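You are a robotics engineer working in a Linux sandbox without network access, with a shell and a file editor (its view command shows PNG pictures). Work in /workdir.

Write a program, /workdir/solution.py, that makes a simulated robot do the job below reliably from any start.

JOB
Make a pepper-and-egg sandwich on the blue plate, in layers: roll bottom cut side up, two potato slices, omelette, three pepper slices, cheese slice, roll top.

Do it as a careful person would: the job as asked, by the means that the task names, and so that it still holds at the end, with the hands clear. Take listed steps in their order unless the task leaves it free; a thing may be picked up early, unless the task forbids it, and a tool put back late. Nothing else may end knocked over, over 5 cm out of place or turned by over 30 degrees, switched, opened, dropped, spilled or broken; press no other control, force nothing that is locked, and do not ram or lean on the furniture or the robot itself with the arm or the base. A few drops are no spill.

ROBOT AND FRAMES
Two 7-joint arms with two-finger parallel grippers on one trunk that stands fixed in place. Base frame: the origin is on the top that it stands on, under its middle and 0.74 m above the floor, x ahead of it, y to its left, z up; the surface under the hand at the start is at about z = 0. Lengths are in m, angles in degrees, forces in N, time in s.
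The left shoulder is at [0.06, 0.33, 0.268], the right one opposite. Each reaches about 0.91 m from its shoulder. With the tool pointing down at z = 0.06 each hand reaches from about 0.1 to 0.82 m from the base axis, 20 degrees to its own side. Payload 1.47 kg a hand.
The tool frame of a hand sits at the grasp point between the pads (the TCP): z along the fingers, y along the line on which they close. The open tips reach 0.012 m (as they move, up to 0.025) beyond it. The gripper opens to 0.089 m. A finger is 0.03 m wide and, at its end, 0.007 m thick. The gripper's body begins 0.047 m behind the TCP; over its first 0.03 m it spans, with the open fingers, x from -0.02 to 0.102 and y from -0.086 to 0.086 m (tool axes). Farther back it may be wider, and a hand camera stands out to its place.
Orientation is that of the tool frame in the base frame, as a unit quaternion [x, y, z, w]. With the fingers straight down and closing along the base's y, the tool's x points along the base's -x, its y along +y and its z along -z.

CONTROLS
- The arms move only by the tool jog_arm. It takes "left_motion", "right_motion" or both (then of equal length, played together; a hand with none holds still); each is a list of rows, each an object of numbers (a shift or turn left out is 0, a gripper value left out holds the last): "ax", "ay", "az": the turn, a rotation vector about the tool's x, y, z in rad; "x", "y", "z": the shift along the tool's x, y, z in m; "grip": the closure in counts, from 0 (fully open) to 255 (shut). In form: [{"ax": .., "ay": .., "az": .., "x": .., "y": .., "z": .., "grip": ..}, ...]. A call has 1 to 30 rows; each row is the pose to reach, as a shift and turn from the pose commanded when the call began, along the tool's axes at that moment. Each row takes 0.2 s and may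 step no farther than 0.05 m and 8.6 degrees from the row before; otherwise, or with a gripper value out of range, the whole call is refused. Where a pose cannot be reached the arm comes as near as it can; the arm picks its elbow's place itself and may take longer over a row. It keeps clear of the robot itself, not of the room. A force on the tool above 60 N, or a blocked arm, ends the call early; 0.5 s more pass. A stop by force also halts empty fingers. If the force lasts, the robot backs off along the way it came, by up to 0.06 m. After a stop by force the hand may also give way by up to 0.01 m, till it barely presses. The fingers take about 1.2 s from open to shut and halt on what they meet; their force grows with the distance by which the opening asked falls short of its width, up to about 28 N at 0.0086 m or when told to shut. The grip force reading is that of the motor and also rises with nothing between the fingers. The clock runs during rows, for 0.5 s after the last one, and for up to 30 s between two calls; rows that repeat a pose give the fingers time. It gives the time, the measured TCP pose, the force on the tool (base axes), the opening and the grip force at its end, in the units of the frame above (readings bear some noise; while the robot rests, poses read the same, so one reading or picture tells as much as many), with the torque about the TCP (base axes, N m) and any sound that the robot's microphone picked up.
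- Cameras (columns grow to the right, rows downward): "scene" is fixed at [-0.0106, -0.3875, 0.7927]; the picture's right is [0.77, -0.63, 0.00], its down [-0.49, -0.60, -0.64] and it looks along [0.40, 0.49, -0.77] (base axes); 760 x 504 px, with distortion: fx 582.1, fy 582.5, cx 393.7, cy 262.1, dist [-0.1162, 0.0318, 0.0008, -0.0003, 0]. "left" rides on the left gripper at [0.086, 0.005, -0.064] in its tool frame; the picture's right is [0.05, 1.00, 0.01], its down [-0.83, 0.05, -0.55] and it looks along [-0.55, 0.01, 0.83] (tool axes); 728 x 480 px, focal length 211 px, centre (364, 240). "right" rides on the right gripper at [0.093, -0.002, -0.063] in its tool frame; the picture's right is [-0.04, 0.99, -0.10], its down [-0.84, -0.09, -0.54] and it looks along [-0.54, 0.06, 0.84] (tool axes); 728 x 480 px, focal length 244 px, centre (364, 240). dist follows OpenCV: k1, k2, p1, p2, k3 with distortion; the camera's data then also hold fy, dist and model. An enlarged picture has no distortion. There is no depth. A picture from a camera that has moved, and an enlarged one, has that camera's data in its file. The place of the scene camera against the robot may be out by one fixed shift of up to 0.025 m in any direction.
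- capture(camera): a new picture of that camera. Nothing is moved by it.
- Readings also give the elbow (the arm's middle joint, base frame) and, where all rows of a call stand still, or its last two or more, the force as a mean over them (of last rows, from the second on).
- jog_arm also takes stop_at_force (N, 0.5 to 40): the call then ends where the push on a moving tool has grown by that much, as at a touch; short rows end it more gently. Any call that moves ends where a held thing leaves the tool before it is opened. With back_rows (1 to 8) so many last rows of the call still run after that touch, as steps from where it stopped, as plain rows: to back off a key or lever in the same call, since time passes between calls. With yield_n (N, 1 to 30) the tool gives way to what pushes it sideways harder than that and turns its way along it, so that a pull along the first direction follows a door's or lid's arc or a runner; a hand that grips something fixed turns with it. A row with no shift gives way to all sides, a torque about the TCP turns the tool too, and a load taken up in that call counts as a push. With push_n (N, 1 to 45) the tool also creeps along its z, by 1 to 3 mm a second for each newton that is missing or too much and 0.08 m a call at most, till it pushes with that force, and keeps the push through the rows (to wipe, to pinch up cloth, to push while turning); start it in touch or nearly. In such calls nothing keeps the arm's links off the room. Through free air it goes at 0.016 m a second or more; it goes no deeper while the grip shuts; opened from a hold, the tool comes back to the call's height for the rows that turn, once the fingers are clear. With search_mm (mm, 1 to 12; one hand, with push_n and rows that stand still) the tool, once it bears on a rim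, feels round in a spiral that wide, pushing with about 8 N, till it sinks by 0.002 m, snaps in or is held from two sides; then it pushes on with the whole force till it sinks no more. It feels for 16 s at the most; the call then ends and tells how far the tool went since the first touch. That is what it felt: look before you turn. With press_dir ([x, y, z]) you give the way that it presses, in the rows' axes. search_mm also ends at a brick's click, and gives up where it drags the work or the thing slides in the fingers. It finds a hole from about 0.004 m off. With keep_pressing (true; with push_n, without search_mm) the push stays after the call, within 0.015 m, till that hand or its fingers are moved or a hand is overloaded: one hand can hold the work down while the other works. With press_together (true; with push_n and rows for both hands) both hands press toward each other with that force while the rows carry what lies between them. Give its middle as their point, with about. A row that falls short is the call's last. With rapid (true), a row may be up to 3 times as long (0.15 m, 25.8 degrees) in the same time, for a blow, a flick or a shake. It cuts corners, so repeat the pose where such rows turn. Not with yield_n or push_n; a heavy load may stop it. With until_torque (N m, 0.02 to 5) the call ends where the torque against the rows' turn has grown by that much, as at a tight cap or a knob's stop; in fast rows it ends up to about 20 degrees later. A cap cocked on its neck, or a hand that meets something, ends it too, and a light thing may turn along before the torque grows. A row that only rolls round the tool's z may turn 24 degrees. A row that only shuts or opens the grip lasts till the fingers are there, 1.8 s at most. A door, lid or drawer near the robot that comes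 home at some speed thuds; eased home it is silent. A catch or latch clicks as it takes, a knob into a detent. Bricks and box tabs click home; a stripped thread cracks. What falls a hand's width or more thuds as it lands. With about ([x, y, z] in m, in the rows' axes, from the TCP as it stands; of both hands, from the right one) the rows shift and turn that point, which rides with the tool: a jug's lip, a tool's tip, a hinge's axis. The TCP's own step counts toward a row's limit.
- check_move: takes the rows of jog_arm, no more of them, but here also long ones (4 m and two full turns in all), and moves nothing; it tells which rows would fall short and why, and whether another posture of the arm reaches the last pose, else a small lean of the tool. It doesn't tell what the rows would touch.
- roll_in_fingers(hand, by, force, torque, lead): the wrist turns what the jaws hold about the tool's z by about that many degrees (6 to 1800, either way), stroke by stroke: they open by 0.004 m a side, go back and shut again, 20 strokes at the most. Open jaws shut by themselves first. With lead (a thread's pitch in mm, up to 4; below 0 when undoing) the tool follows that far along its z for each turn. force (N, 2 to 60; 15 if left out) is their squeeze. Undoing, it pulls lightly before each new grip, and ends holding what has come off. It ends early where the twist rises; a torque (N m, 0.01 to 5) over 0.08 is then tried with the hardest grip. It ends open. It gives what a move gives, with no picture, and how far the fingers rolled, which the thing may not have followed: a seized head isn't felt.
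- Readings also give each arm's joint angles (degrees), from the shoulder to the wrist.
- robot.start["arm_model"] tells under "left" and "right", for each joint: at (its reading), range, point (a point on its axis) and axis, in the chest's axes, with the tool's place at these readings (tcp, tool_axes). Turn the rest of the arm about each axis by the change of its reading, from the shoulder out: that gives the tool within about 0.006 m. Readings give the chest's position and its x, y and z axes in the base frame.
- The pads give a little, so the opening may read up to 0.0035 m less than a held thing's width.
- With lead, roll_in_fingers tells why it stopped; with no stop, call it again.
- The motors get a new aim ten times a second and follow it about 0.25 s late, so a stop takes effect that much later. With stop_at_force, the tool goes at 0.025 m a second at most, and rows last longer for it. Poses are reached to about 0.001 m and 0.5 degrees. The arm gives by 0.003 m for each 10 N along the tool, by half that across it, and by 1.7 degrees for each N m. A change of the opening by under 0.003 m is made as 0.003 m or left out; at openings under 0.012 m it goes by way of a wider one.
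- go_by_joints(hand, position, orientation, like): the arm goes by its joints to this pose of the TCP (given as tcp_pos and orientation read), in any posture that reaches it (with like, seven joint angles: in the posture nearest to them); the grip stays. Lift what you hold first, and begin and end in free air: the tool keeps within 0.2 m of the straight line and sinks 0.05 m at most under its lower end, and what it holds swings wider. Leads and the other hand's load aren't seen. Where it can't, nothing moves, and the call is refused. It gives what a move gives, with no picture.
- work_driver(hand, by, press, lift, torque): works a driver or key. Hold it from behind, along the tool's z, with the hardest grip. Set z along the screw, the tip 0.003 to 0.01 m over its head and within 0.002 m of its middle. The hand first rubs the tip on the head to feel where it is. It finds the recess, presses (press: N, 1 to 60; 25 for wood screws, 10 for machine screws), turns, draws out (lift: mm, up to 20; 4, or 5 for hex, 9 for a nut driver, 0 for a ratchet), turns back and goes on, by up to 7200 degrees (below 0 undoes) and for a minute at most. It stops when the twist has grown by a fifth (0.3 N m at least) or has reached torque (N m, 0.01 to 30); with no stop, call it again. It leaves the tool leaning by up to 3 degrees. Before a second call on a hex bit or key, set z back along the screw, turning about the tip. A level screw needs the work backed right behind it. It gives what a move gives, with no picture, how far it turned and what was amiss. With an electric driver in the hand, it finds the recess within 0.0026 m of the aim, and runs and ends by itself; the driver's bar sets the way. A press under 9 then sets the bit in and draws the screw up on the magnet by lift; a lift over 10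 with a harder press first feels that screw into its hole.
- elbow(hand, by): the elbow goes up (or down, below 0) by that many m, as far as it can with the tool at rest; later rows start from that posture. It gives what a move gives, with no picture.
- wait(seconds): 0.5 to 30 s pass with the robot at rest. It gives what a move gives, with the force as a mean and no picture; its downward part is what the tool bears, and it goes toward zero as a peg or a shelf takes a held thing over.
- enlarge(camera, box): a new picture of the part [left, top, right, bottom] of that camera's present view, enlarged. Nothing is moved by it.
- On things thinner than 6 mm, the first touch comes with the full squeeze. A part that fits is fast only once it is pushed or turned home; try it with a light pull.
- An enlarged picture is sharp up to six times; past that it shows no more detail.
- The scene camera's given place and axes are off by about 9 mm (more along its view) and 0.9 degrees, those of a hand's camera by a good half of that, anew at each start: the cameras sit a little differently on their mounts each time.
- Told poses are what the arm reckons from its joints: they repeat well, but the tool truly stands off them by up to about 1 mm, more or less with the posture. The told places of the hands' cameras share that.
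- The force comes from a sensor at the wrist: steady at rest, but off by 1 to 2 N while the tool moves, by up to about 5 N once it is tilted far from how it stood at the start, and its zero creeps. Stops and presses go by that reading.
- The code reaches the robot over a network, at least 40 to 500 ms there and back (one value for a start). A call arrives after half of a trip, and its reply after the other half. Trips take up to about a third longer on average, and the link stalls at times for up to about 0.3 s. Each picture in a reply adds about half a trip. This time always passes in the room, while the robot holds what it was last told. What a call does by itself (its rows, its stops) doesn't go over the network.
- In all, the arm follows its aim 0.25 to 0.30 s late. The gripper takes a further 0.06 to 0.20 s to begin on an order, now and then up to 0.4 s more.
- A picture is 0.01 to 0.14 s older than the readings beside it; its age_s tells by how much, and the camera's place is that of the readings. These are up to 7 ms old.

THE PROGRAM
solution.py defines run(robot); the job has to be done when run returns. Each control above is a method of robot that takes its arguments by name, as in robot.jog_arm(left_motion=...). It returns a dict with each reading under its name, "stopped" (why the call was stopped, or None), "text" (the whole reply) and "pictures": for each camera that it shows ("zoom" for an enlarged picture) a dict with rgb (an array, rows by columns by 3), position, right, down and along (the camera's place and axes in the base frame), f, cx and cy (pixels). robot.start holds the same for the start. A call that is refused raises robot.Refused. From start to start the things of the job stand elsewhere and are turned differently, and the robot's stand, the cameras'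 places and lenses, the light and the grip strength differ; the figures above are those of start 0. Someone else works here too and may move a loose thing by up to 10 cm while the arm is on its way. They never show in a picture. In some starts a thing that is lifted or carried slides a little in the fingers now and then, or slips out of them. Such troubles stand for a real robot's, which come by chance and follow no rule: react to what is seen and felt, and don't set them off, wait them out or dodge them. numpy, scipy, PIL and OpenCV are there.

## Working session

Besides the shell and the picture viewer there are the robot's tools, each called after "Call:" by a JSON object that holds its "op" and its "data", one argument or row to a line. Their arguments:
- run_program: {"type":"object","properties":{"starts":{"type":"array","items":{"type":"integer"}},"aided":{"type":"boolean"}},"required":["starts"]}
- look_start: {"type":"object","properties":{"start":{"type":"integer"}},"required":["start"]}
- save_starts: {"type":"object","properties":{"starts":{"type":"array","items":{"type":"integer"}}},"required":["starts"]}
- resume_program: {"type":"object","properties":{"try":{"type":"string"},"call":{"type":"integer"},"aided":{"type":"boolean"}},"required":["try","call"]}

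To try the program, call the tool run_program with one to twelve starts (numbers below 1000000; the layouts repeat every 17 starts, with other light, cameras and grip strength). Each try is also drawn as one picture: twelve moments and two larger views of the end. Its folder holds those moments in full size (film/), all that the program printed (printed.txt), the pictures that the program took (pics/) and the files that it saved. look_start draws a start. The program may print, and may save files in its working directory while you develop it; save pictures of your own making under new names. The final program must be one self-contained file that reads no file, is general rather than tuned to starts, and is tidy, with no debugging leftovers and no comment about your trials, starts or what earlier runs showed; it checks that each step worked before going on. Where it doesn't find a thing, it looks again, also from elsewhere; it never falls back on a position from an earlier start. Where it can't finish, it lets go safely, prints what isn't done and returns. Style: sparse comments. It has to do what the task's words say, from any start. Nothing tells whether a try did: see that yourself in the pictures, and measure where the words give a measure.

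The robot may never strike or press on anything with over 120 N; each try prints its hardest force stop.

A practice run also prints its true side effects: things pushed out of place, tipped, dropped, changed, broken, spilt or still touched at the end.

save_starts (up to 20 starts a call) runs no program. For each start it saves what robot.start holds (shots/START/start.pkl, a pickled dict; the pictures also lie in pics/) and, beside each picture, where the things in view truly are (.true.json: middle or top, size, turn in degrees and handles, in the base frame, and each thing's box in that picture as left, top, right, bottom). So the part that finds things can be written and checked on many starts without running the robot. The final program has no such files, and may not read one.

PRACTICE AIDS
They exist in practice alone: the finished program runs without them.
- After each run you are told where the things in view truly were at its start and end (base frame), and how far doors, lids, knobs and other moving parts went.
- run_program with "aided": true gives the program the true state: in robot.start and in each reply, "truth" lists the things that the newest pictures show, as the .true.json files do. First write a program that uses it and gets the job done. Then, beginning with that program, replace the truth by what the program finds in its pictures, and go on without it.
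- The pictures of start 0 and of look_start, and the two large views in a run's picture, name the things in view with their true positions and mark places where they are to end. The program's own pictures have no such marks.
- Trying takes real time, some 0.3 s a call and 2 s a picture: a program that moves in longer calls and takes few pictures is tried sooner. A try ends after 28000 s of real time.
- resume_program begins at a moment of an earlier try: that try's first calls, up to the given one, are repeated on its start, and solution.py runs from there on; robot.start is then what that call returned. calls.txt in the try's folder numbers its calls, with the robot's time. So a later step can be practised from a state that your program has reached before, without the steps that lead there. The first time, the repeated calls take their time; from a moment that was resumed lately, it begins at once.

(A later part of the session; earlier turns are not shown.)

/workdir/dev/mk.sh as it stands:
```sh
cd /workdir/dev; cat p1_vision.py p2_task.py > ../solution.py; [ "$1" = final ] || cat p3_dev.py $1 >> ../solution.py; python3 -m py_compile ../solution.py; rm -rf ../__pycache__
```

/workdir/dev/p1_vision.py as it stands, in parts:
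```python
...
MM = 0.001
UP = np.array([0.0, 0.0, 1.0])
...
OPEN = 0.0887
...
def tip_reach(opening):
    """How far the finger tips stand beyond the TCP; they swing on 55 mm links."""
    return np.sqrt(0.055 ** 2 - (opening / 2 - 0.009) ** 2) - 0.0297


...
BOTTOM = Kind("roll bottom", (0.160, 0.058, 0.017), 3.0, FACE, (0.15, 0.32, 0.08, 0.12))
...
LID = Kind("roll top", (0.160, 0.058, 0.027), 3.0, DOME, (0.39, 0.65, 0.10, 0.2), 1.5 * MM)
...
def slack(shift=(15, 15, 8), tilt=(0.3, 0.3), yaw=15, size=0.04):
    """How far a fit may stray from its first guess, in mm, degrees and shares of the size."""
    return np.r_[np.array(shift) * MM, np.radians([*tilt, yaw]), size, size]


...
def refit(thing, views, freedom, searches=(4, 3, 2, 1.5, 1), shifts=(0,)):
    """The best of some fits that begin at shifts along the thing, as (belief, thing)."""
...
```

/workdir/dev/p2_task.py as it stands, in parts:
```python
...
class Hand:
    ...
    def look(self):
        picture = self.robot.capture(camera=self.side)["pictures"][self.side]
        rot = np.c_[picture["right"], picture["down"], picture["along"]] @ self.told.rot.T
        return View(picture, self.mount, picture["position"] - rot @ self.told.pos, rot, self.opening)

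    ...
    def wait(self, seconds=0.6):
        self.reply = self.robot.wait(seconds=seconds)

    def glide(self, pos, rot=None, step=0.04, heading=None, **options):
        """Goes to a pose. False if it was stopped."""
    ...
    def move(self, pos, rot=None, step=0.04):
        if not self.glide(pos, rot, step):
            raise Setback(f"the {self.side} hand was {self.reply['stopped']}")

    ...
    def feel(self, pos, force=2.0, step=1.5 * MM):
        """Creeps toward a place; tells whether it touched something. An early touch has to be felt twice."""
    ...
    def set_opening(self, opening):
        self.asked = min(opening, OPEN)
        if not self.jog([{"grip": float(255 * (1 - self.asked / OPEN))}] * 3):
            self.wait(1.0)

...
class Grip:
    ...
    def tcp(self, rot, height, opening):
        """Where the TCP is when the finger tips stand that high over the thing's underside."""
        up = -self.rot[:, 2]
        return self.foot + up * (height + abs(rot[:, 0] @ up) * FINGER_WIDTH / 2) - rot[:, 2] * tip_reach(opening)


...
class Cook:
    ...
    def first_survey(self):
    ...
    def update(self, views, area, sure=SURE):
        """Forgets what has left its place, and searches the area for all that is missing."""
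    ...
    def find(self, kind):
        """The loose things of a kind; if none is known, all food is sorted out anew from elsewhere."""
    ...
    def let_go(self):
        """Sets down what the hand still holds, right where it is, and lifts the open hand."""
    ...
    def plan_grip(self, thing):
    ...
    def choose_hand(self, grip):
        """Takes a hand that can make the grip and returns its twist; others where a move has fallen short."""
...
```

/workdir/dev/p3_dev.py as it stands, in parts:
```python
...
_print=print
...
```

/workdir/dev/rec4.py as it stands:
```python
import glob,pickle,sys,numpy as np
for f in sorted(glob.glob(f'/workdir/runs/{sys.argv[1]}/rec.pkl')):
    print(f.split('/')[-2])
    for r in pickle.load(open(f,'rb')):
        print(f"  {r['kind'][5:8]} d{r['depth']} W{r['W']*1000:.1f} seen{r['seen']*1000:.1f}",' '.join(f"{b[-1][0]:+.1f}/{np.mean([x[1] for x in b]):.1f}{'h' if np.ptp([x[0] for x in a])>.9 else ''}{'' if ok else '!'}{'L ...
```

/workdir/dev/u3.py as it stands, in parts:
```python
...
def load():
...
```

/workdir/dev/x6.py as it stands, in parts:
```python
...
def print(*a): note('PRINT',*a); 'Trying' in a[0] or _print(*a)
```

Call:
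{"op": "run_program", "data": {
  "starts": [459745,73421,800897,29],
  "aided": true
}}

```text
start 459745: the program ran to its end; ended at 981 s after 701 calls; force stops 0; side effects: sub roll top broken; picture: runs/069_start459745/film.png
truly, at the start (base frame, m): roll bottom middle [0.436, 0.239, 0.012], turned -35.0 degrees; potato slice middle [0.343, -0.29, 0.013], turned -120.0 degrees; potato slice middle [0.41, -0.312, 0.013], turned -22.0 degrees; omelette middle [0.253, -0.256, 0.015], turned 89.0 degrees; roasted pepper slice middle [0.319, -0.198, 0.012], turned -82.0 degrees; roasted pepper slice middle [0.367, -0.191, 0.012], turned 112.0 degrees; roasted pepper slice middle [0.418, -0.155, 0.012], turned 105.0 degrees; cheese slice middle [0.229, 0.207, 0.03], turned 113.0 degrees; roll top middle [0.317, 0.23, 0.017], turned 98.0 degrees; blue oval plate middle [0.283, 0.022, 0.012], turned -102.0 degrees; black griddle middle [0.322, -0.243, 0.01], turned 97.0 degrees; cheddar block middle [0.224, 0.208, 0.015], turned 107.0 degrees; beech cutting board middle [0.312, -0.016, -0.002], turned -88.0 degrees
truly, at the end (base frame, m): roll bottom middle [0.444, 0.236, 0.012], turned -34.0 degrees; potato slice middle [0.41, -0.312, 0.013], turned -22.0 degrees; omelette middle [0.253, -0.256, 0.015], turned 89.0 degrees; roasted pepper slice middle [0.367, -0.191, 0.012], turned 112.0 degrees; roasted pepper slice middle [0.418, -0.155, 0.012], turned 105.0 degrees; cheese slice middle [0.229, 0.207, 0.03], turned 113.0 degrees; roll top middle [0.32, 0.224, 0.017], turned 99.0 degrees; blue oval plate middle [0.283, 0.022, 0.012], turned -102.0 degrees; cheddar block middle [0.225, 0.208, 0.015], turned 107.0 degrees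; beech cutting board middle [0.312, -0.016, -0.002], turned -88.0 degrees; napkin middle [0.135, -0.587, 0.009], its own corners [[0.182, -0.557, -0.007], [0.234, -0.629, -0.007], [0.136, -0.656, -0.007], [0.048, -0.467, -0.007]], 33% lying open; black griddle middle [0.322, -0.242, 0.01], turned 97.0 degrees

start 73421: the program ran to its end; ended at 1253 s after 889 calls; force stops 0; side effects: sub roll bottom broken; picture: runs/069_start73421/film.png
truly, at the start (base frame, m): roll bottom middle [0.471, 0.027, 0.011], turned -93.0 degrees; potato slice middle [0.421, -0.306, 0.012], turned 12.0 degrees; potato slice middle [0.504, -0.287, 0.012], turned -14.0 degrees; omelette middle [0.327, -0.256, 0.014], turned -88.0 degrees; roasted pepper slice middle [0.369, -0.179, 0.011], turned -43.0 degrees; roasted pepper slice middle [0.432, -0.179, 0.011], turned -68.0 degrees; roasted pepper slice middle [0.475, -0.165, 0.011], turned 138.0 degrees; cheese slice middle [0.232, 0.188, 0.027], turned 111.0 degrees; roll top middle [0.316, 0.263, 0.016], turned -35.0 degrees; blue oval plate middle [0.34, -0.004, 0.011], turned -79.0 degrees; black griddle middle [0.397, -0.254, 0.009], turned 101.0 degrees; cheddar block middle [0.228, 0.187, 0.013], turned -84.0 degrees; beech cutting board middle [0.38, -0.036, -0.003], turned -82.0 degrees
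truly, at the end (base frame, m): roll bottom middle [0.469, 0.027, 0.011], turned -94.0 degrees; omelette middle [0.326, -0.256, 0.014], turned -88.0 degrees; roasted pepper slice middle [0.369, -0.179, 0.011], turned -43.0 degrees; roasted pepper slice middle [0.475, -0.165, 0.011], turned 138.0 degrees; cheese slice middle [0.231, 0.188, 0.027], turned 111.0 degrees; roll top middle [0.316, 0.265, 0.016], turned -37.0 degrees; blue oval plate middle [0.34, -0.004, 0.011], turned -79.0 degrees; beech cutting board middle [0.38, -0.036, -0.003], turned -82.0 degrees; napkin middle [0.196, -0.581, 0.008], its own corners [[0.242, -0.548, -0.009], [0.296, -0.619, -0.009], [0.199, -0.649, -0.009], [0.104, -0.463, -0.009]], 33% lying open; cheddar block middle [0.228, 0.187, 0.013], turned -84.0 degrees; black griddle middle [0.397, -0.254, 0.009], turned 101.0 degrees

start 800897: the program ran to its end; ended at 1304 s after 946 calls; force stops 0; side effects: none; picture: runs/069_start800897/film.png
truly, at the start (base frame, m): roll bottom middle [0.49, 0.315, 0.011], turned 37.0 degrees; potato slice middle [0.441, -0.333, 0.013], turned -48.0 degrees; potato slice middle [0.51, -0.335, 0.013], turned -142.0 degrees; omelette middle [0.352, -0.291, 0.015], turned 119.0 degrees; roasted pepper slice middle [0.39, -0.217, 0.011], turned -117.0 degrees; roasted pepper slice middle [0.451, -0.228, 0.011], turned -94.0 degrees; roasted pepper slice middle [0.51, -0.233, 0.011], turned -50.0 degrees; cheese slice middle [0.29, 0.18, 0.029], turned 0.0 degrees; roll top middle [0.227, -0.001, 0.013], turned 102.0 degrees; blue oval plate middle [0.374, -0.043, 0.011], turned -71.0 degrees; black griddle middle [0.421, -0.277, 0.01], turned 101.0 degrees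; beech cutting board middle [0.394, -0.045, -0.003], turned -85.0 degrees; cheddar block middle [0.29, 0.183, 0.015], turned 160.0 degrees
truly, at the end (base frame, m): roll bottom middle [0.507, 0.327, 0.008], turned 33.0 degrees; potato slice middle [0.441, -0.333, 0.013], turned -48.0 degrees; potato slice middle [0.51, -0.336, 0.013], turned -142.0 degrees; omelette middle [0.352, -0.292, 0.015], turned 119.0 degrees; roasted pepper slice middle [0.39, -0.217, 0.011], turned -117.0 degrees; roasted pepper slice middle [0.451, -0.228, 0.011], turned -94.0 degrees; roasted pepper slice middle [0.51, -0.233, 0.011], turned -50.0 degrees; cheese slice middle [0.29, 0.18, 0.029], turned 0.0 degrees; roll top middle [0.184, 0.089, 0.005], turned 85.0 degrees; blue oval plate middle [0.374, -0.043, 0.011], turned -71.0 degrees; napkin middle [0.23, -0.624, 0.008], its own corners [[0.275, -0.591, -0.008], [0.331, -0.661, -0.008], [0.235, -0.692, -0.008], [0.137, -0.508, -0.008]], 33% lying open; cheddar block middle [0.29, 0.183, 0.015], turned 160.0 degrees; black griddle middle [0.421, -0.278, 0.01], turned 101.0 degrees; beech cutting board middle [0.394, -0.045, -0.003], turned -85.0 degrees

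start 29: the program ran to its end; ended at 676 s after 438 calls; force stops 0; side effects: none; picture: runs/069_start29/film.png
truly, at the start (base frame, m): roll bottom middle [0.489, 0.071, 0.008], turned 96.0 degrees; potato slice middle [0.295, -0.342, 0.015], turned -78.0 degrees; potato slice middle [0.37, -0.341, 0.015], turned -88.0 degrees; omelette middle [0.225, -0.268, 0.017], turned -88.0 degrees; roasted pepper slice middle [0.295, -0.217, 0.014], turned -78.0 degrees; roasted pepper slice middle [0.349, -0.186, 0.014], turned -110.0 degrees; roasted pepper slice middle [0.38, -0.235, 0.014], turned -92.0 degrees; cheese slice middle [0.224, 0.213, 0.033], turned 12.0 degrees; roll top middle [0.402, 0.28, 0.019], turned -64.0 degrees; blue oval plate middle [0.297, -0.009, 0.014], turned -85.0 degrees; black griddle middle [0.291, -0.26, 0.012], turned 87.0 degrees; beech cutting board middle [0.314, -0.03, -0.001], turned -91.0 degrees; cheddar block middle [0.226, 0.216, 0.018], turned 18.0 degrees
truly, at the end (base frame, m): roll bottom middle [0.488, 0.069, 0.002], turned 92.0 degrees; omelette middle [0.223, -0.268, 0.017], turned -88.0 degrees; roasted pepper slice middle [0.294, -0.217, 0.014], turned -77.0 degrees; roasted pepper slice middle [0.347, -0.185, 0.014], turned -110.0 degrees; cheese slice middle [0.221, 0.213, 0.033], turned 13.0 degrees; roll top middle [0.4, 0.278, 0.019], turned -64.0 degrees; blue oval plate middle [0.294, -0.009, 0.014], turned -84.0 degrees; beech cutting board middle [0.311, -0.029, -0.001], turned -91.0 degrees; napkin middle [0.144, -0.561, 0.011], its own corners [[0.192, -0.531, -0.006], [0.242, -0.606, -0.006], [0.143, -0.63, -0.006], [0.06, -0.438, -0.006]], 33% lying open; cheddar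 block middle [0.223, 0.216, 0.018], turned 18.0 degrees; black griddle middle [0.29, -0.26, 0.012], turned 87.0 degrees
```

```bash
cd /workdir/dev; python3 rec4.py '069*'
```

```text
069_start29
  top d7 W58.0 seen57.7 +0.5/1.4 +0.2/1.0 -0.2/1.2 +0.2/1.0 -0.5/1.4 -0.5/1.3 -0.5/1.5
  top d8 W58.0 seen56.9 -1.5/1.9 -1.5/2.3 -0.5/1.5 +0.5/1.1 -0.5/1.4 +0.0/1.5 -1.5/1.8
  top d8 W58.0 seen56.7 +0.5/1.1 +0.5/1.1 +0.5/1.1 -1.2/1.8 +0.5/1.2 +0.0/0.9 +0.5/0.9
  top d9 W58.0 seen56.4 +0.5/1.4 -1.7/2.2 -0.2/1.6 +0.3/1.4 -0.5/1.8 -1.7/2.6 -0.2/1.9
  top d9 W58.0 seen56.4 +0.3/1.4 +0.5/0.8 +0.3/0.9 +0.5/1.0 +0.3/0.9 +0.3/1.0 +0.3/0.8
  top d10 W58.0 seen55.1 
  bot d7 W58.3 seen58.7 +0.7/1.2 +0.7/1.0 +0.2/0.9 +0.2/0.2 +0.2/0.3 -0.1/0.9 +0.2/0.6
  bot d8 W58.3 seen52.8 
069_start459745
  top d7 W57.5 seen58.1 -1.7/2.5 +0.6/1.2! +0.6/1.0 +0.6/1.6 +0.2/1.8 +0.2/1.1 -1.4/2.5
  top d8 W57.5 seen58.0 -1.5/2.8 -1.5/3.4 -1.1/3.1 +0.4/2.0 +0.4/0.9 -0.0/1.0 -1.1/1.8
  top d8 W57.5 seen55.6 +0.4/1.2 -1.5/1.9 +0.4/1.1 -1.5/1.9 -0.0/1.1 -1.5/2.0 -0.4/1.6
  top d9 W57.5 seen55.5 -1.3/2.6 +0.3/1.5 -1.3/2.1 -1.7/2.4 +0.3/1.2 -1.3/2.0 +0.6/0.9
  top d9 W57.5 seen55.5 +0.6/1.5 -0.5/1.7 +0.3/1.2 -1.3/2.0 +0.3/1.0 -0.9/2.0 +0.6/1.2
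  top d10 W57.5 seen55.4 +0.9/1.2 +0.5/1.6 -1.1/2.4 +0.1/1.3 -1.1/2.6 +0.5/1.6 +0.5/1.6
  top d11 W57.5 seen54.9 
  bot d7 W58.7 seen59.0 -1.4/2.0 -2.2/2.7 -1.8/2.0 +0.6/1.2 -1.8/2.3 -1.8/2.5 -1.8/2.4
  bot d8 W58.7 seen58.9 +0.8/1.6 +0.4/2.0 -1.2/2.6 +0.8/1.4 +0.8/1.6 +0.4/0.9 -2.3/2.5
  bot d8 W58.7 seen58.0 +0.0/1.2 -0.4/1.1 -1.6/1.9 -1.6/2.0 +0.8/1.0 +0.4/1.3 -1.6/1.8
  bot d9 W58.7 seen57.1 -1.7/2.7 +0.6/1.6 +0.2/1.5 -1.3/2.1 -1.3/2.8 +0.6/1.4 -1.3/1.8
  bot d9 W58.7 seen56.4 
069_start73421
  top d7 W58.0 seen58.3 +0.3/1.1 +0.3/1.3 +0.6/0.6 -0.2/1.5 +0.3/0.8 +0.6/1.1 -0.2/1.2
  top d8 W58.0 seen58.3 +0.5/1.1 +0.8/1.4 +0.5/1.4 +0.5/1.4h -0.1/1.4 +0.5/1.7 +0.5/1.2
  top d8 W58.0 seen58.3 +0.8/1.2 +0.5/0.9 -0.1/1.8h +0.5/1.4 +0.5/1.4h +0.5/1.1 -0.1/1.1
  top d9 W58.0 seen57.9 +0.6/1.5 +0.6/1.5 +0.6/1.2 +0.3/1.1 +0.6/1.1 +0.6/1.1 +0.3/0.8
  top d9 W58.0 seen57.3 +0.6/1.6 +0.6/1.0 +0.3/1.4 +0.6/1.1 +0.6/1.5 +0.3/1.1 +0.3/1.3
  top d10 W58.0 seen57.3 +0.7/1.7 +0.1/1.7 +0.4/1.5 +0.4/0.7h +0.4/0.9h +0.4/1.2 -0.4/1.4
  top d11 W58.0 seen55.7 
  bot d7 W59.2 seen59.1 +0.6/1.0 +0.3/1.1 +0.6/0.9 +0.6/0.8 +0.6/0.9 +0.6/0.5 +0.3/0.3
  bot d8 W59.2 seen58.1 +0.1/0.7 +0.4/0.7 +0.4/0.9 +0.4/0.9 +0.4/0.8 +0.4/1.1 +0.4/1.0
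  bot d8 W59.2 seen58.2 +0.4/1.2 +0.7/0.8 +0.4/0.9 +0.4/1.1 -0.7/1.4 +0.4/1.1 +0.4/0.7
  bot d9 W59.2 seen58.3 +0.6/0.9 +1.1/0.9 +0.6/1.5 +0.6/1.5! +0.3/1.7 +0.6/1.1 +0.6/1.1
  bot d9 W59.2 seen58.2 +0.6/1.2 +0.6/0.9 -0.3/1.4 -0.3/1.2 +0.3/1.1 +0.6/1.1 +0.3/0.8
  bot d10 W59.2 seen57.7 +0.4/1.5 +0.4/1.1!L +0.7/1.5 +0.4/1.4 +0.7/1.4 +0.7/1.2 +0.7/1.1
  bot d11 W59.2 seen57.6 +0.2/1.5 +1.1/1.4! +0.2/1.2 +0.5/0.7 +0.5/0.9 +0.2/0.8h +0.5/0.5
  bot d12 W59.2 seen55.0 
069_start800897
  top d7 W57.9 seen57.9 -0.2/0.1 -0.2/0.1 -0.2/0.1 -0.2/0.1 -0.2/0.1 -0.2/0.1 -0.2/0.1
  top d8 W57.9 seen58.6 +0.1/0.0 -0.3/0.1 -0.3/0.0 -0.3/0.0 -0.3/0.0 -0.3/0.1 -0.3/0.1
  top d8 W57.9 seen58.3 -0.3/0.0 -0.3/0.1 -0.3/0.1 -0.3/0.0 -0.3/0.1 -0.3/0.1 -0.3/0.1
  top d9 W57.9 seen57.8 -0.1/0.0 -0.1/0.1 -0.1/0.0 -0.4/0.1 -0.4/0.2 -0.4/0.1 -0.4/0.0
  top d9 W57.9 seen58.7 -0.4/0.1 -0.4/0.1 -0.4/0.1 -0.4/0.1 -0.4/0.1 -0.4/0.1 -0.4/0.1
  top d10 W57.9 seen57.2 +0.6/0.0 +0.6/0.1 +0.6/0.0 +0.6/0.1 +0.6/0.1 +0.6/0.0 +0.6/0.1
  top d11 W57.9 seen58.2 -0.3/0.1 -0.3/0.1 -0.3/0.1 -0.3/0.2 -0.3/0.1 -0.3/0.1 -0.3/0.0
  top d12 W57.9 seen57.1 +0.0/0.1 +0.0/0.1 +0.0/0.1 +0.0/0.1 -0.4/0.1 -0.4/0.1 -0.4/0.1
  top dNone W57.9 seen57.3 
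  bot d7 W58.8 seen58.6 -1.5/1.6 -1.8/2.0 -1.8/1.8 -2.6/2.0 -1.1/1.4 +0.4/1.1 -2.6/2.5
  bot d8 W58.8 seen58.5 +0.3/1.1 -1.6/1.5 -2.3/1.9 -2.3/1.2 -2.0/1.6 +0.3/0.7 -1.2/1.8
  bot d8 W58.8 seen56.8 -1.6/1.9 -1.2/1.4 -1.6/1.6 +0.6/0.8 -1.2/1.4 -1.6/1.4 -2.3/1.8
  bot d9 W58.8 seen57.0 -1.7/2.3 +0.5/0.9 -1.3/2.3 -1.7/2.1 +0.5/1.2 +0.2/1.1 -1.0/1.5
  bot d9 W58.8 seen56.6 +0.2/1.1 -1.7/1.8 -1.7/1.9 -1.7/2.2 -1.7/1.9 -1.7/2.0 +0.5/1.5
  bot d10 W58.8 seen56.6 +0.4/1.1 -1.4/1.9 -1.4/2.0 -1.4/1.6 -2.2/2.1 +0.4/1.1 -2.2/1.6
  bot d11 W58.8 seen55.6 
```

```bash
cd /workdir/dev; python3 - <<'E'
import glob,pickle,numpy as np
for f in sorted(glob.glob('/workdir/runs/062*/rec.pkl')):
    R=[r for r in pickle.load(open(f,'rb')) if r['name']=='one']
    print(f.split('/')[-2][4:],' '.join(f"{r['A']:.0f}:{r['q'][-1][1]:.1f}/{r['q'][-1][2]}/{r['q'][0][0]-r['t']:.1f}{'H' if r['hunt'] else ''}" for r in R[:14]))
for f in sorted(glob.glob('/workdir/runs/069*/rec.pkl'))[:3]:
    R=pickle.load(open(f,'rb'))
    print(f.split('/')[-2],' '.join(f"{t:.1f}s{a[0][0]:+.1f}" for r in R[:3] for t,a,ok,b in r['reps']))
E
cat pinches.py | head -20
```

```text
start29 39:-0.6/5.1/2.6H 37:1.8/4.4/1.9 33:1.4/5.5/2.7 34:1.1/5.1/2.4 31:1.8/5.9/2.7 30:0.2/3.0/2.8H 23:1.6/5.4/2.4 24:1.4/4.2/2.5 23:1.9/5.5/2.5 43:1.5/5.3/2.5 27:0.2/1.6/2.0H
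start39 43:1.5/5.0/2.1 40:1.4/4.2/2.0 40:1.8/4.1/2.0 39:1.9/4.2/2.2 39:1.4/4.7/2.5 39:2.3/4.2/2.2 40:1.8/4.0/2.2 36:1.8/3.2/2.2 35:1.8/4.0/2.0 35:1.4/5.0/2.5 35:1.4/5.2/2.5 35:1.4/4.8/2.5 35:1.7/4.1/1.9 35:1.8/4.0/2.0
start45 43:1.8/4.0/2.0 43:1.7/4.0/1.9 43:1.8/3.9/2.0 42:1.9/4.1/2.3 42:1.9/4.4/2.2 42:1.9/4.5/2.0 42:1.7/4.3/2.0 40:1.9/4.0/2.0 40:1.8/4.3/2.0 36:2.0/4.4/2.0 36:0.8/3.3/2.0 34:1.8/2.9/2.2 34:1.4/4.3/2.6 34:1.8/4.0/2.2
start459745 43:1.6/6.1/2.5 39:1.0/5.0/2.6 38:0.5/1.8/1.9 35:0.6/4.0/2.1 31:1.8/5.3/2.4 31:1.8/5.2/2.4H 27:1.9/7.6/2.4 27:1.5/4.8/2.4 26:-0.2/6.5/3.0H 45:2.3/5.0/1.9 41:-0.5/3.6/2.6H 34:1.9/4.0/1.8 32:1.6/4.0/2.5 30:1.0/4.1/2.8H
start47 43:0.5/1.5/2.7H 37:1.8/3.6/2.1 35:1.2/3.5/2.2 34:1.4/4.2/2.5 34:1.1/4.8/2.5 34:1.8/4.2/2.0 30:1.8/6.6/2.4 30:1.4/5.9/2.5 30:2.0/5.9/2.5 31:1.5/5.0/2.5 31:1.4/5.3/2.7 30:1.4/4.5/2.9 30:1.2/4.6/2.6 30:1.5/4.4/2.5
start73421 43:1.9/3.3/1.9 42:2.1/4.1/1.9 42:2.0/3.8/2.0 42:2.0/4.3/2.1 43:1.5/3.1/1.9 41:1.7/4.7/2.0 35:2.0/3.7/1.8 35:1.9/4.1/1.8 32:1.4/4.5/2.4 32:1.5/3.2/1.8 32:1.9/4.3/1.9 31:1.4/5.1/2.3 32:1.9/4.4/1.9 32:1.8/3.9/1.8
069_start29 1.9s+0.5 4.0s+0.2 1.8s-0.2 1.7s+0.2 1.8s-0.5 2.3s-0.5 2.0s-0.5 2.0s-1.5 2.0s-1.5 2.2s+0.0 4.0s+0.5 1.8s-0.5 2.0s+0.5 2.0s-1.5 1.9s+0.5 3.9s+0.5 3.9s+0.5 2.3s-1.2 1.7s+0.8 1.8s+0.0 2.0s+0.5
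069_start459745 1.9s-1.7 1.7s+1.0 1.9s+0.6 1.9s+0.6 1.9s+0.6 1.7s+0.6 1.8s-1.4 1.9s-1.5 1.9s-1.5 1.9s-1.1 1.8s+0.8 3.9s+0.4 3.7s-0.0 1.9s-0.7 1.9s+0.8 1.8s-1.5 3.6s+0.4 1.9s-1.5 1.7s+0.4 1.9s-1.5 2.1s-0.4
069_start73421 1.8s+0.6 2.2s+0.6 1.7s+0.6 1.9s-0.2 1.9s+0.3 1.7s+0.6 1.9s-0.2 1.9s+0.5 2.4s+0.8 1.9s+0.5 1.8s+0.8 1.9s-0.1 1.7s+0.5 2.4s+0.5 2.4s+0.8 1.9s+0.5 2.4s+1.9 1.8s+0.5 2.4s+3.9 2.4s+0.5 2.4s+0.5
import sys,glob,re
for d in sorted(glob.glob('/workdir/runs/'+sys.argv[1])):
    kind=None; seq=[]; out={}
    for l in open(d+'/notes.txt'):
        m=re.search(r'confirm .*\] ([a-z ]+) \[',l)
        if m: kind=m[1]; seq=[]
        if 'STOP' in l: seq.append('STOP')
        m=re.search(r'close .* w([\d.]+)/([\d.]+) g([\d.]+)',l)
        if m: seq.append(tuple(map(float,m.groups())))
        m=re.search(r'pinch ([\d.]+)',l)
        if m:
            w=float(m[1]); out.setdefault(kind,[]).append(' '.join(s if s=='STOP' else f'{w-s[0]:.1f}+{s[0]-s[1]:.1f}:{s[2]}' for s in seq))
    print(d.split('start')[-1],'; '.join(f"{k.replace('roll ','')[:3]} {' | '.join(v)}" for k,v in out.items() if re.search(sys.argv[2],k)))
```

```bash
cd /workdir/dev; python3 - <<'E'
import glob,pickle,numpy as np
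rows=[]
for f in sorted(glob.glob('/workdir/runs/060*/rec.pkl')):
    for r in pickle.load(open(f,'rb')):
        q=r['seq']; w=[x for x in q if x[0]=='w']
        k=next((i for i,x in enumerate(q) if x[0]=='m'),None)
        if k is None or 'end' not in r: continue
        F=np.mean([x[3] for x in q[max(k-2,1):k]])
        rows.append((f.split('/')[-2][9:],r['kind'],r['depth'],F,r['end']=='ok',r['end']))
for kind in ('roll top','roll bottom'):
    for lo,hi in ((0,.8),(.8,1.2),(1.2,1.6),(1.6,2),(2,2.5),(2.5,3.5),(3.5,20)):
        s=[r for r in rows if r[1]==kind and lo<=r[3]<hi]; print(kind,lo,hi,len(s),'drops',[r[0] for r in s if not r[4]])
E
python3 pinches.py '0[34][2359]*' roll 2>/dev/null | awk '{printf "%s // ", $0}' | cut -c1-3500
```

```text
roll top 0 0.8 1 drops []
roll top 0.8 1.2 16 drops ['29', '459745', '73421']
roll top 1.2 1.6 22 drops ['29']
roll top 1.6 2 18 drops ['29', '68']
roll top 2 2.5 24 drops []
roll top 2.5 3.5 45 drops ['39', '47', '68', '68']
roll top 3.5 20 74 drops ['67']
roll bottom 0 0.8 0 drops []
roll bottom 0.8 1.2 12 drops ['29', '459745', '73421']
roll bottom 1.2 1.6 5 drops []
roll bottom 1.6 2 13 drops ['47']
roll bottom 2 2.5 23 drops ['47']
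roll bottom 2.5 3.5 40 drops []
roll bottom 3.5 20 89 drops ['29', '29', '67']
60 bot -4.0+4.0:10.4 -5.5+3.6:7.5 | -3.5+3.5:10.4 -4.6+3.2:8.2 | -3.9+3.9:10.6 -5.0+3.2:8.3 | -3.7+3.7:10.5 -5.2+3.6:7.5; top -3.4+3.4:10.6 -4.2+2.9:8.3 | -3.8+3.8:9.2 -4.2+2.5:8.2 | -3.1+3.1:10.2 -3.9+2.9:8.9 | -3.7+3.7:10.6 -4.4+2.8:7.7 | -3.5+3.5:10.9 -4.3+2.9:8.3 // 61 bot -3.1+3.1:5.4 -3.1+2.1:5.0 | -2.3+2.3:5.4 | -2.6+2.6:5.3; top -1.8+1.8:4.8 | -2.4+2.4:4.5 | -1.9+1.9:5.0 | -2.0+2.0:4.8 | -1.8+1.8:4.3 // 65 bot -2.4+2.4:8.4 | -2.4+2.4:8.1 | -2.8+2.8:9.2 // 67 bot -3.9+3.9:13.7 -5.6+3.8:10.4 | -4.1+4.1:12.6 -5.4+3.4:9.6 | -4.5+4.5:14.2 -5.6+3.2:10.8; top -4.0+4.0:12.9 -5.0+3.1:10.1 | -3.4+3.4:13.4 -4.8+3.5:9.8 | -3.9+3.9:12.4 -4.6+2.8:10.6 | -3.7+3.7:13.9 -5.1+3.5:10.5 | -3.9+3.9:12.1 -5.3+3.5:9.4 // 68 bot -3.8+3.8:8.9 -5.1+3.4:7.2 | -4.3+4.3:9.8 -5.0+2.8:6.4 | -4.1+4.1:9.3 -5.1+3.1:7.2; top -2.8+2.8:6.5 | -2.9+2.9:8.1 -3.3+2.5:7.5 | -3.3+3.3:9.4 -3.9+2.7:8.0 | -3.2+3.2:9.4 -3.9+2.8:8.1 | -3.2+3.2:8.3 -3.9+2.8:7.7 // 
```

```bash
cd /workdir/dev; cat > x14.py <<'E'

# staged pinch experiment
Hand.look=_look; refit=_refit; Cook.update=[c.cell_contents for c in Cook.update.__closure__ if c.cell_contents.__name__=='update'][0]
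REC=[]
SCH=[(7,7.5,8,8.5,9,9.5,10),(7,8,9,10),(7,8.5,10),(7,10)]
def run(robot):
    cook=Cook(robot); cook.first_survey()
    for kind in (LID,BOTTOM):
      try:
        thing=cook.find(kind)[0]
        if thing.tilt>4: continue
        grip=cook.plan_grip(thing); twist=cook.choose_hand(grip); h=cook.hand; W=grip.width
        def rd(n):
            out=[(round((W-h.opening)*1000,1),h.squeeze,bool(h.reply['stopped']))]
            for _ in range(n): h.wait(.5); out.append((round((W-h.opening)*1000,1),h.squeeze,False))
            return out
        for n,sch in enumerate(SCH*5+[None]):
            rot=grip.rot@twist; h.move(h.pos+UP*.04); h.set_opening(OPEN)
            (h.travel if n==0 else h.move)(grip.tcp(rot,.06,OPEN),rot)
            b,seen=refit(thing,[h.look()],slack((6,6,.7),(.5,.5),4,.04))
            change=seen.rot@thing.rot.T; grip=replace(grip,foot=seen.pos+change@(grip.foot-thing.pos),rot=change@grip.rot); thing.pos,thing.rot=seen.pos,seen.rot; rot=grip.rot@twist
            REC.append(dict(kind=kind.name,W=W,seen=seen.size[1],steps=[]))
            if sch is None or seen.size[1]<W-2.8*MM: break
            A=W-9*MM
            h.set_opening(grip.opening); h.move(grip.tcp(rot,.012,A),rot); h.feel(grip.tcp(rot,-.004,grip.opening))
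            h.move(h.pos-rot[:,2]*(tip_reach(A)-tip_reach(grip.opening))+UP*(.6 if kind is LID else 2)*MM); p=h.pos
            for d in sch:
                t=h.reply['time']; h.set_opening(W-d*MM); t=h.reply['time']-t; REC[-1]['steps'].append((d,t,rd(3)))
            h.glide(p+UP*.005); REC[-1]['steps'].append((0,0,rd(3))); h.glide(p); h.set_opening(grip.opening)
      except Setback as e: _print(e)
      cook.let_go(); pickle.dump(REC,open('rec.pkl','wb'))
    raise SystemExit
E
bash mk.sh x14.py; cat > rec5.py <<'E'
import glob,pickle,sys,numpy as np
N=int(sys.argv[2])
for f in sorted(glob.glob(f'/workdir/runs/{sys.argv[1]}/rec.pkl')):
    R=pickle.load(open(f,'rb'))
    for kind in ('roll top','roll bottom'):
        Q=[r for r in R if r['kind']==kind]
        if not Q: continue
        print(f.split('/')[-2],kind,'dents',' '.join(f"{(Q[0]['seen']-r['seen'])*1000:.1f}" for r in Q[1:]))
        for r in Q[:N]:
            print('   ',' '.join(f"{d}:{q[-1][0]}/{np.mean([x[1] for x in q[1:]]):.1f}{'h' if np.ptp([x[0] for x in q])>.9 or t>2.3 else ''}{'!' if q[0][2] else ''}" for d,t,q in r['steps']))
E
```

```text
(no output)
```

Call:
{"op": "run_program", "data": {
  "starts": [459745,73421,47,29],
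  "aided": true
}}

```text
start 459745: the program ran to its end; ended at 656 s after 463 calls; force stops 0; side effects: sub roll bottom broken; sub roll top broken; picture: runs/070_start459745/film.png
truly, at the start (base frame, m): roll bottom middle [0.436, 0.239, 0.012], turned -35.0 degrees; potato slice middle [0.343, -0.29, 0.013], turned -120.0 degrees; potato slice middle [0.41, -0.312, 0.013], turned -22.0 degrees; omelette middle [0.253, -0.256, 0.015], turned 89.0 degrees; roasted pepper slice middle [0.319, -0.198, 0.012], turned -82.0 degrees; roasted pepper slice middle [0.367, -0.191, 0.012], turned 112.0 degrees; roasted pepper slice middle [0.418, -0.155, 0.012], turned 105.0 degrees; cheese slice middle [0.229, 0.207, 0.03], turned 113.0 degrees; roll top middle [0.317, 0.23, 0.017], turned 98.0 degrees; blue oval plate middle [0.283, 0.022, 0.012], turned -102.0 degrees; black griddle middle [0.322, -0.243, 0.01], turned 97.0 degrees; cheddar block middle [0.224, 0.208, 0.015], turned 107.0 degrees; beech cutting board middle [0.312, -0.016, -0.002], turned -88.0 degrees
truly, at the end (base frame, m): roll bottom middle [0.441, 0.235, 0.012], turned -34.0 degrees; potato slice middle [0.41, -0.312, 0.013], turned -22.0 degrees; omelette middle [0.253, -0.256, 0.015], turned 89.0 degrees; roasted pepper slice middle [0.367, -0.191, 0.012], turned 112.0 degrees; roasted pepper slice middle [0.418, -0.155, 0.012], turned 105.0 degrees; cheese slice middle [0.229, 0.207, 0.03], turned 113.0 degrees; roll top middle [0.317, 0.23, 0.017], turned 99.0 degrees; blue oval plate middle [0.283, 0.022, 0.012], turned -102.0 degrees; cheddar block middle [0.224, 0.208, 0.015], turned 107.0 degrees; beech cutting board middle [0.312, -0.016, -0.002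], turned -88.0 degrees; napkin middle [0.135, -0.587, 0.009], its own corners [[0.182, -0.557, -0.007], [0.234, -0.629, -0.007], [0.136, -0.656, -0.007], [0.048, -0.467, -0.007]], 33% lying open; black griddle middle [0.322, -0.243, 0.01], turned 97.0 degrees

start 73421: the program ran to its end; ended at 1579 s after 1155 calls; force stops 0; side effects: sub roll bottom broken; picture: runs/070_start73421/film.png
truly, at the start (base frame, m): roll bottom middle [0.471, 0.027, 0.011], turned -93.0 degrees; potato slice middle [0.421, -0.306, 0.012], turned 12.0 degrees; potato slice middle [0.504, -0.287, 0.012], turned -14.0 degrees; omelette middle [0.327, -0.256, 0.014], turned -88.0 degrees; roasted pepper slice middle [0.369, -0.179, 0.011], turned -43.0 degrees; roasted pepper slice middle [0.432, -0.179, 0.011], turned -68.0 degrees; roasted pepper slice middle [0.475, -0.165, 0.011], turned 138.0 degrees; cheese slice middle [0.232, 0.188, 0.027], turned 111.0 degrees; roll top middle [0.316, 0.263, 0.016], turned -35.0 degrees; blue oval plate middle [0.34, -0.004, 0.011], turned -79.0 degrees; black griddle middle [0.397, -0.254, 0.009], turned 101.0 degrees; cheddar block middle [0.228, 0.187, 0.013], turned -84.0 degrees; beech cutting board middle [0.38, -0.036, -0.003], turned -82.0 degrees
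truly, at the end (base frame, m): roll bottom middle [0.468, 0.021, 0.011], turned -95.0 degrees; omelette middle [0.326, -0.256, 0.014], turned -88.0 degrees; roasted pepper slice middle [0.369, -0.179, 0.011], turned -43.0 degrees; roasted pepper slice middle [0.475, -0.165, 0.011], turned 138.0 degrees; cheese slice middle [0.232, 0.188, 0.027], turned 111.0 degrees; roll top middle [0.321, 0.263, 0.016], turned -38.0 degrees; blue oval plate middle [0.34, -0.004, 0.011], turned -79.0 degrees; beech cutting board middle [0.38, -0.036, -0.003], turned -82.0 degrees; napkin middle [0.196, -0.581, 0.008], its own corners [[0.242, -0.548, -0.009], [0.296, -0.619, -0.009], [0.199, -0.649, -0.009], [0.104, -0.463, -0.009]], 33% lying open; black griddle middle [0.397, -0.254, 0.009], turned 101.0 degrees; cheddar block middle [0.228, 0.187, 0.013], turned -84.0 degrees

start 47: the program ran to its end; ended at 661 s after 445 calls; force stops 0; side effects: sub roll top broken; picture: runs/070_start47/film.png
truly, at the start (base frame, m): roll bottom middle [0.517, 0.211, 0.008], turned -73.0 degrees; potato slice middle [0.359, -0.336, 0.021], turned 146.0 degrees; potato slice middle [0.453, -0.311, 0.021], turned -156.0 degrees; omelette middle [0.292, -0.249, 0.023], turned -102.0 degrees; roasted pepper slice middle [0.357, -0.212, 0.02], turned -93.0 degrees; roasted pepper slice middle [0.405, -0.199, 0.02], turned -73.0 degrees; roasted pepper slice middle [0.456, -0.203, 0.02], turned 102.0 degrees; cheese slice middle [0.254, 0.196, 0.037], turned 2.0 degrees; roll top middle [0.382, 0.247, 0.025], turned 123.0 degrees; blue oval plate middle [0.315, -0.001, 0.02], turned -97.0 degrees; black griddle middle [0.356, -0.261, 0.019], turned 91.0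 degrees; beech cutting board middle [0.346, -0.041, 0.006], turned -87.0 degrees; cheddar block middle [0.25, 0.197, 0.023], turned -152.0 degrees
truly, at the end (base frame, m): roll bottom middle [0.528, 0.214, 0.008], turned -73.0 degrees; potato slice middle [0.359, -0.336, 0.021], turned 146.0 degrees; omelette middle [0.292, -0.249, 0.023], turned -102.0 degrees; roasted pepper slice middle [0.357, -0.212, 0.02], turned -93.0 degrees; roasted pepper slice middle [0.405, -0.199, 0.02], turned -73.0 degrees; roasted pepper slice middle [0.456, -0.203, 0.02], turned 102.0 degrees; cheese slice middle [0.254, 0.196, 0.037], turned 2.0 degrees; roll top middle [0.383, 0.245, 0.025], turned 122.0 degrees; blue oval plate middle [0.315, -0.001, 0.02], turned -97.0 degrees; napkin middle [0.2, -0.578, 0.017], its own corners [[0.245, -0.545, 0.0], [0.301, -0.616, 0.0], [0.204, -0.647, 0.0], [0.108, -0.461, 0.0]], 33% lying open; cheddar block middle [0.25, 0.197, 0.023], turned -152.0 degrees; beech cutting board middle [0.346, -0.041, 0.006], turned -87.0 degrees; black griddle middle [0.356, -0.261, 0.019], turned 91.0 degrees

start 29: the program ran to its end; ended at 872 s after 582 calls; force stops 0; side effects: sub roll top broken; picture: runs/070_start29/film.png
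truly, at the start (base frame, m): roll bottom middle [0.489, 0.071, 0.008], turned 96.0 degrees; potato slice middle [0.295, -0.342, 0.015], turned -78.0 degrees; potato slice middle [0.37, -0.341, 0.015], turned -88.0 degrees; omelette middle [0.225, -0.268, 0.017], turned -88.0 degrees; roasted pepper slice middle [0.295, -0.217, 0.014], turned -78.0 degrees; roasted pepper slice middle [0.349, -0.186, 0.014], turned -110.0 degrees; roasted pepper slice middle [0.38, -0.235, 0.014], turned -92.0 degrees; cheese slice middle [0.224, 0.213, 0.033], turned 12.0 degrees; roll top middle [0.402, 0.28, 0.019], turned -64.0 degrees; blue oval plate middle [0.297, -0.009, 0.014], turned -85.0 degrees; black griddle middle [0.291, -0.26, 0.012], turned 87.0 degrees; beech cutting board middle [0.314, -0.03, -0.001], turned -91.0 degrees; cheddar block middle [0.226, 0.216, 0.018], turned 18.0 degrees
truly, at the end (base frame, m): roll bottom middle [0.491, 0.071, 0.008], turned 95.0 degrees; omelette middle [0.225, -0.268, 0.017], turned -88.0 degrees; roasted pepper slice middle [0.295, -0.217, 0.014], turned -78.0 degrees; roasted pepper slice middle [0.349, -0.186, 0.014], turned -110.0 degrees; cheese slice middle [0.224, 0.213, 0.033], turned 12.0 degrees; roll top middle [0.409, 0.28, 0.019], turned -63.0 degrees; blue oval plate middle [0.297, -0.009, 0.014], turned -85.0 degrees; cheddar block middle [0.226, 0.216, 0.018], turned 18.0 degrees; napkin middle [0.144, -0.561, 0.011], its own corners [[0.192, -0.531, -0.006], [0.242, -0.606, -0.006], [0.143, -0.63, -0.006], [0.06, -0.438, -0.006]], 33% lying open; beech cutting board middle [0.314, -0.03, -0.001], turned -91.0 degrees; black griddle middle [0.291, -0.26, 0.012], turned 87.0 degrees
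```

```bash
cd /workdir/dev; python3 rec5.py '070*' 4
```

```text
070_start29 roll top dents 2.4 2.3 2.7 2.5 2.5 2.5 2.7 2.6 2.5 2.5 2.5 2.5 2.4 2.5 2.4 2.4 3.3
    7:6.5/1.3 7.5:6.5/1.4 8:7.2/1.0h 8.5:7.2/1.0 9:8.5/1.8h 9.5:8.5/1.4 10:9.2/1.5h 0:9.5/1.1h
    7:6.8/0.8 8:7.2/0.8 9:9.2/1.6 10:9.2/1.3 0:9.5/1.5
    7:7.2/0.6 8.5:8.0/0.8h 10:9.2/1.4h 0:9.2/1.6
    7:6.8/0.9 10:10.0/2.0 0:10.5/1.9
070_start459745 roll top dents 3.5
    7:8.7/3.0 7.5:8.7/3.2 8:8.7/3.1 8.5:8.7/3.2 9:8.7/2.9 9.5:8.7/3.0 10:10.3/2.1h 0:10.7/1.8
    
070_start459745 roll bottom dents -0.2 -0.1 -0.1 -0.2 1.1 0.9 0.9 2.7 2.5 2.7 2.7 3.4
    7:8.7/3.0 7.5:8.7/2.6 8:8.7/2.9 8.5:8.7/2.6 9:8.7/2.7 9.5:8.7/3.0 10:8.7/2.8 0:8.7/2.4
    7:8.7/3.1 8:8.7/2.8 9:8.7/2.5 10:8.7/2.7h 0:8.7/2.7
    7:6.3/1.8 8.5:8.3/2.9 10:9.1/3.0h 0:9.1/2.5
    7:8.3/2.5 10:9.1/3.0h 0:9.1/3.1
070_start47 roll top dents 2.0 2.0 2.0 2.6 3.8
    7:6.4/1.5h 7.5:6.4/1.2 8:6.4/1.7 8.5:8.1/1.2h 9:8.1/1.6 9.5:9.0/1.9h 10:11.0/2.9 0:11.0/2.4
    7:6.4/0.9 8:7.2/1.2h 9:9.0/1.7h 10:11.0/2.9 0:11.0/2.6
    7:6.4/0.8 8.5:9.0/1.7 10:9.0/1.8 0:9.0/1.5
    7:6.4/0.8 10:10.1/2.3h 0:10.1/2.3
070_start47 roll bottom dents -0.1 -0.0 -1.0 0.2 0.0 2.8 3.3
    7:6.5/1.9 7.5:6.5/1.5 8:7.4/2.1h 8.5:7.4/1.8 9:8.5/2.7 9.5:8.5/2.6 10:8.5/3.1h 0:8.8/2.6
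    7:7.4/0.3 8:7.4/0.6 9:10.0/0.4 10:10.0/0.5 0:10.0/0.0
    7:7.4/0.7 8.5:7.4/0.4 10:9.7/0.7 0:10.0/0.1
    7:7.4/0.3 10:10.0/0.5 0:10.0/0.0
070_start73421 roll top dents 2.5 2.4 2.4 2.5 2.5 2.4 2.4 2.3 2.8 2.9 2.7 2.5 2.7 2.6 2.8 2.8 2.8 2.9 2.8 2.5
    7:6.4/1.2 7.5:6.4/1.0 8:7.5/1.4h 8.5:7.5/1.4 9:8.1/1.5 9.5:8.4/1.5 10:9.6/1.3h 0:9.6/1.3
    7:6.7/0.7 8:8.4/0.7 9:8.4/3.8h 10:9.6/1.6h 0:9.6/1.5
    7:6.7/0.5 8.5:8.1/1.0h 10:9.6/1.3h 0:9.6/1.1
    7:6.7/0.6 10:9.9/1.7 0:9.9/1.6
070_start73421 roll bottom dents -0.0 0.1 0.6 0.6 1.3 2.1 2.1 2.1 2.5 2.4 2.3 2.4 2.4 2.2 3.3
    7:7.5/1.4h 7.5:7.5/1.4 8:7.5/1.5 8.5:7.5/1.4 9:8.6/2.6h 9.5:8.6/2.1 10:9.2/1.7 0:9.2/1.8
    7:6.6/1.4 8:7.2/1.7h 9:8.6/2.4h 10:8.6/2.3 0:9.2/1.5
    7:6.6/1.7 8.5:7.5/1.3h 10:9.5/2.3 0:9.8/1.9
    7:6.6/1.3 10:9.5/2.4 0:9.8/1.9
```

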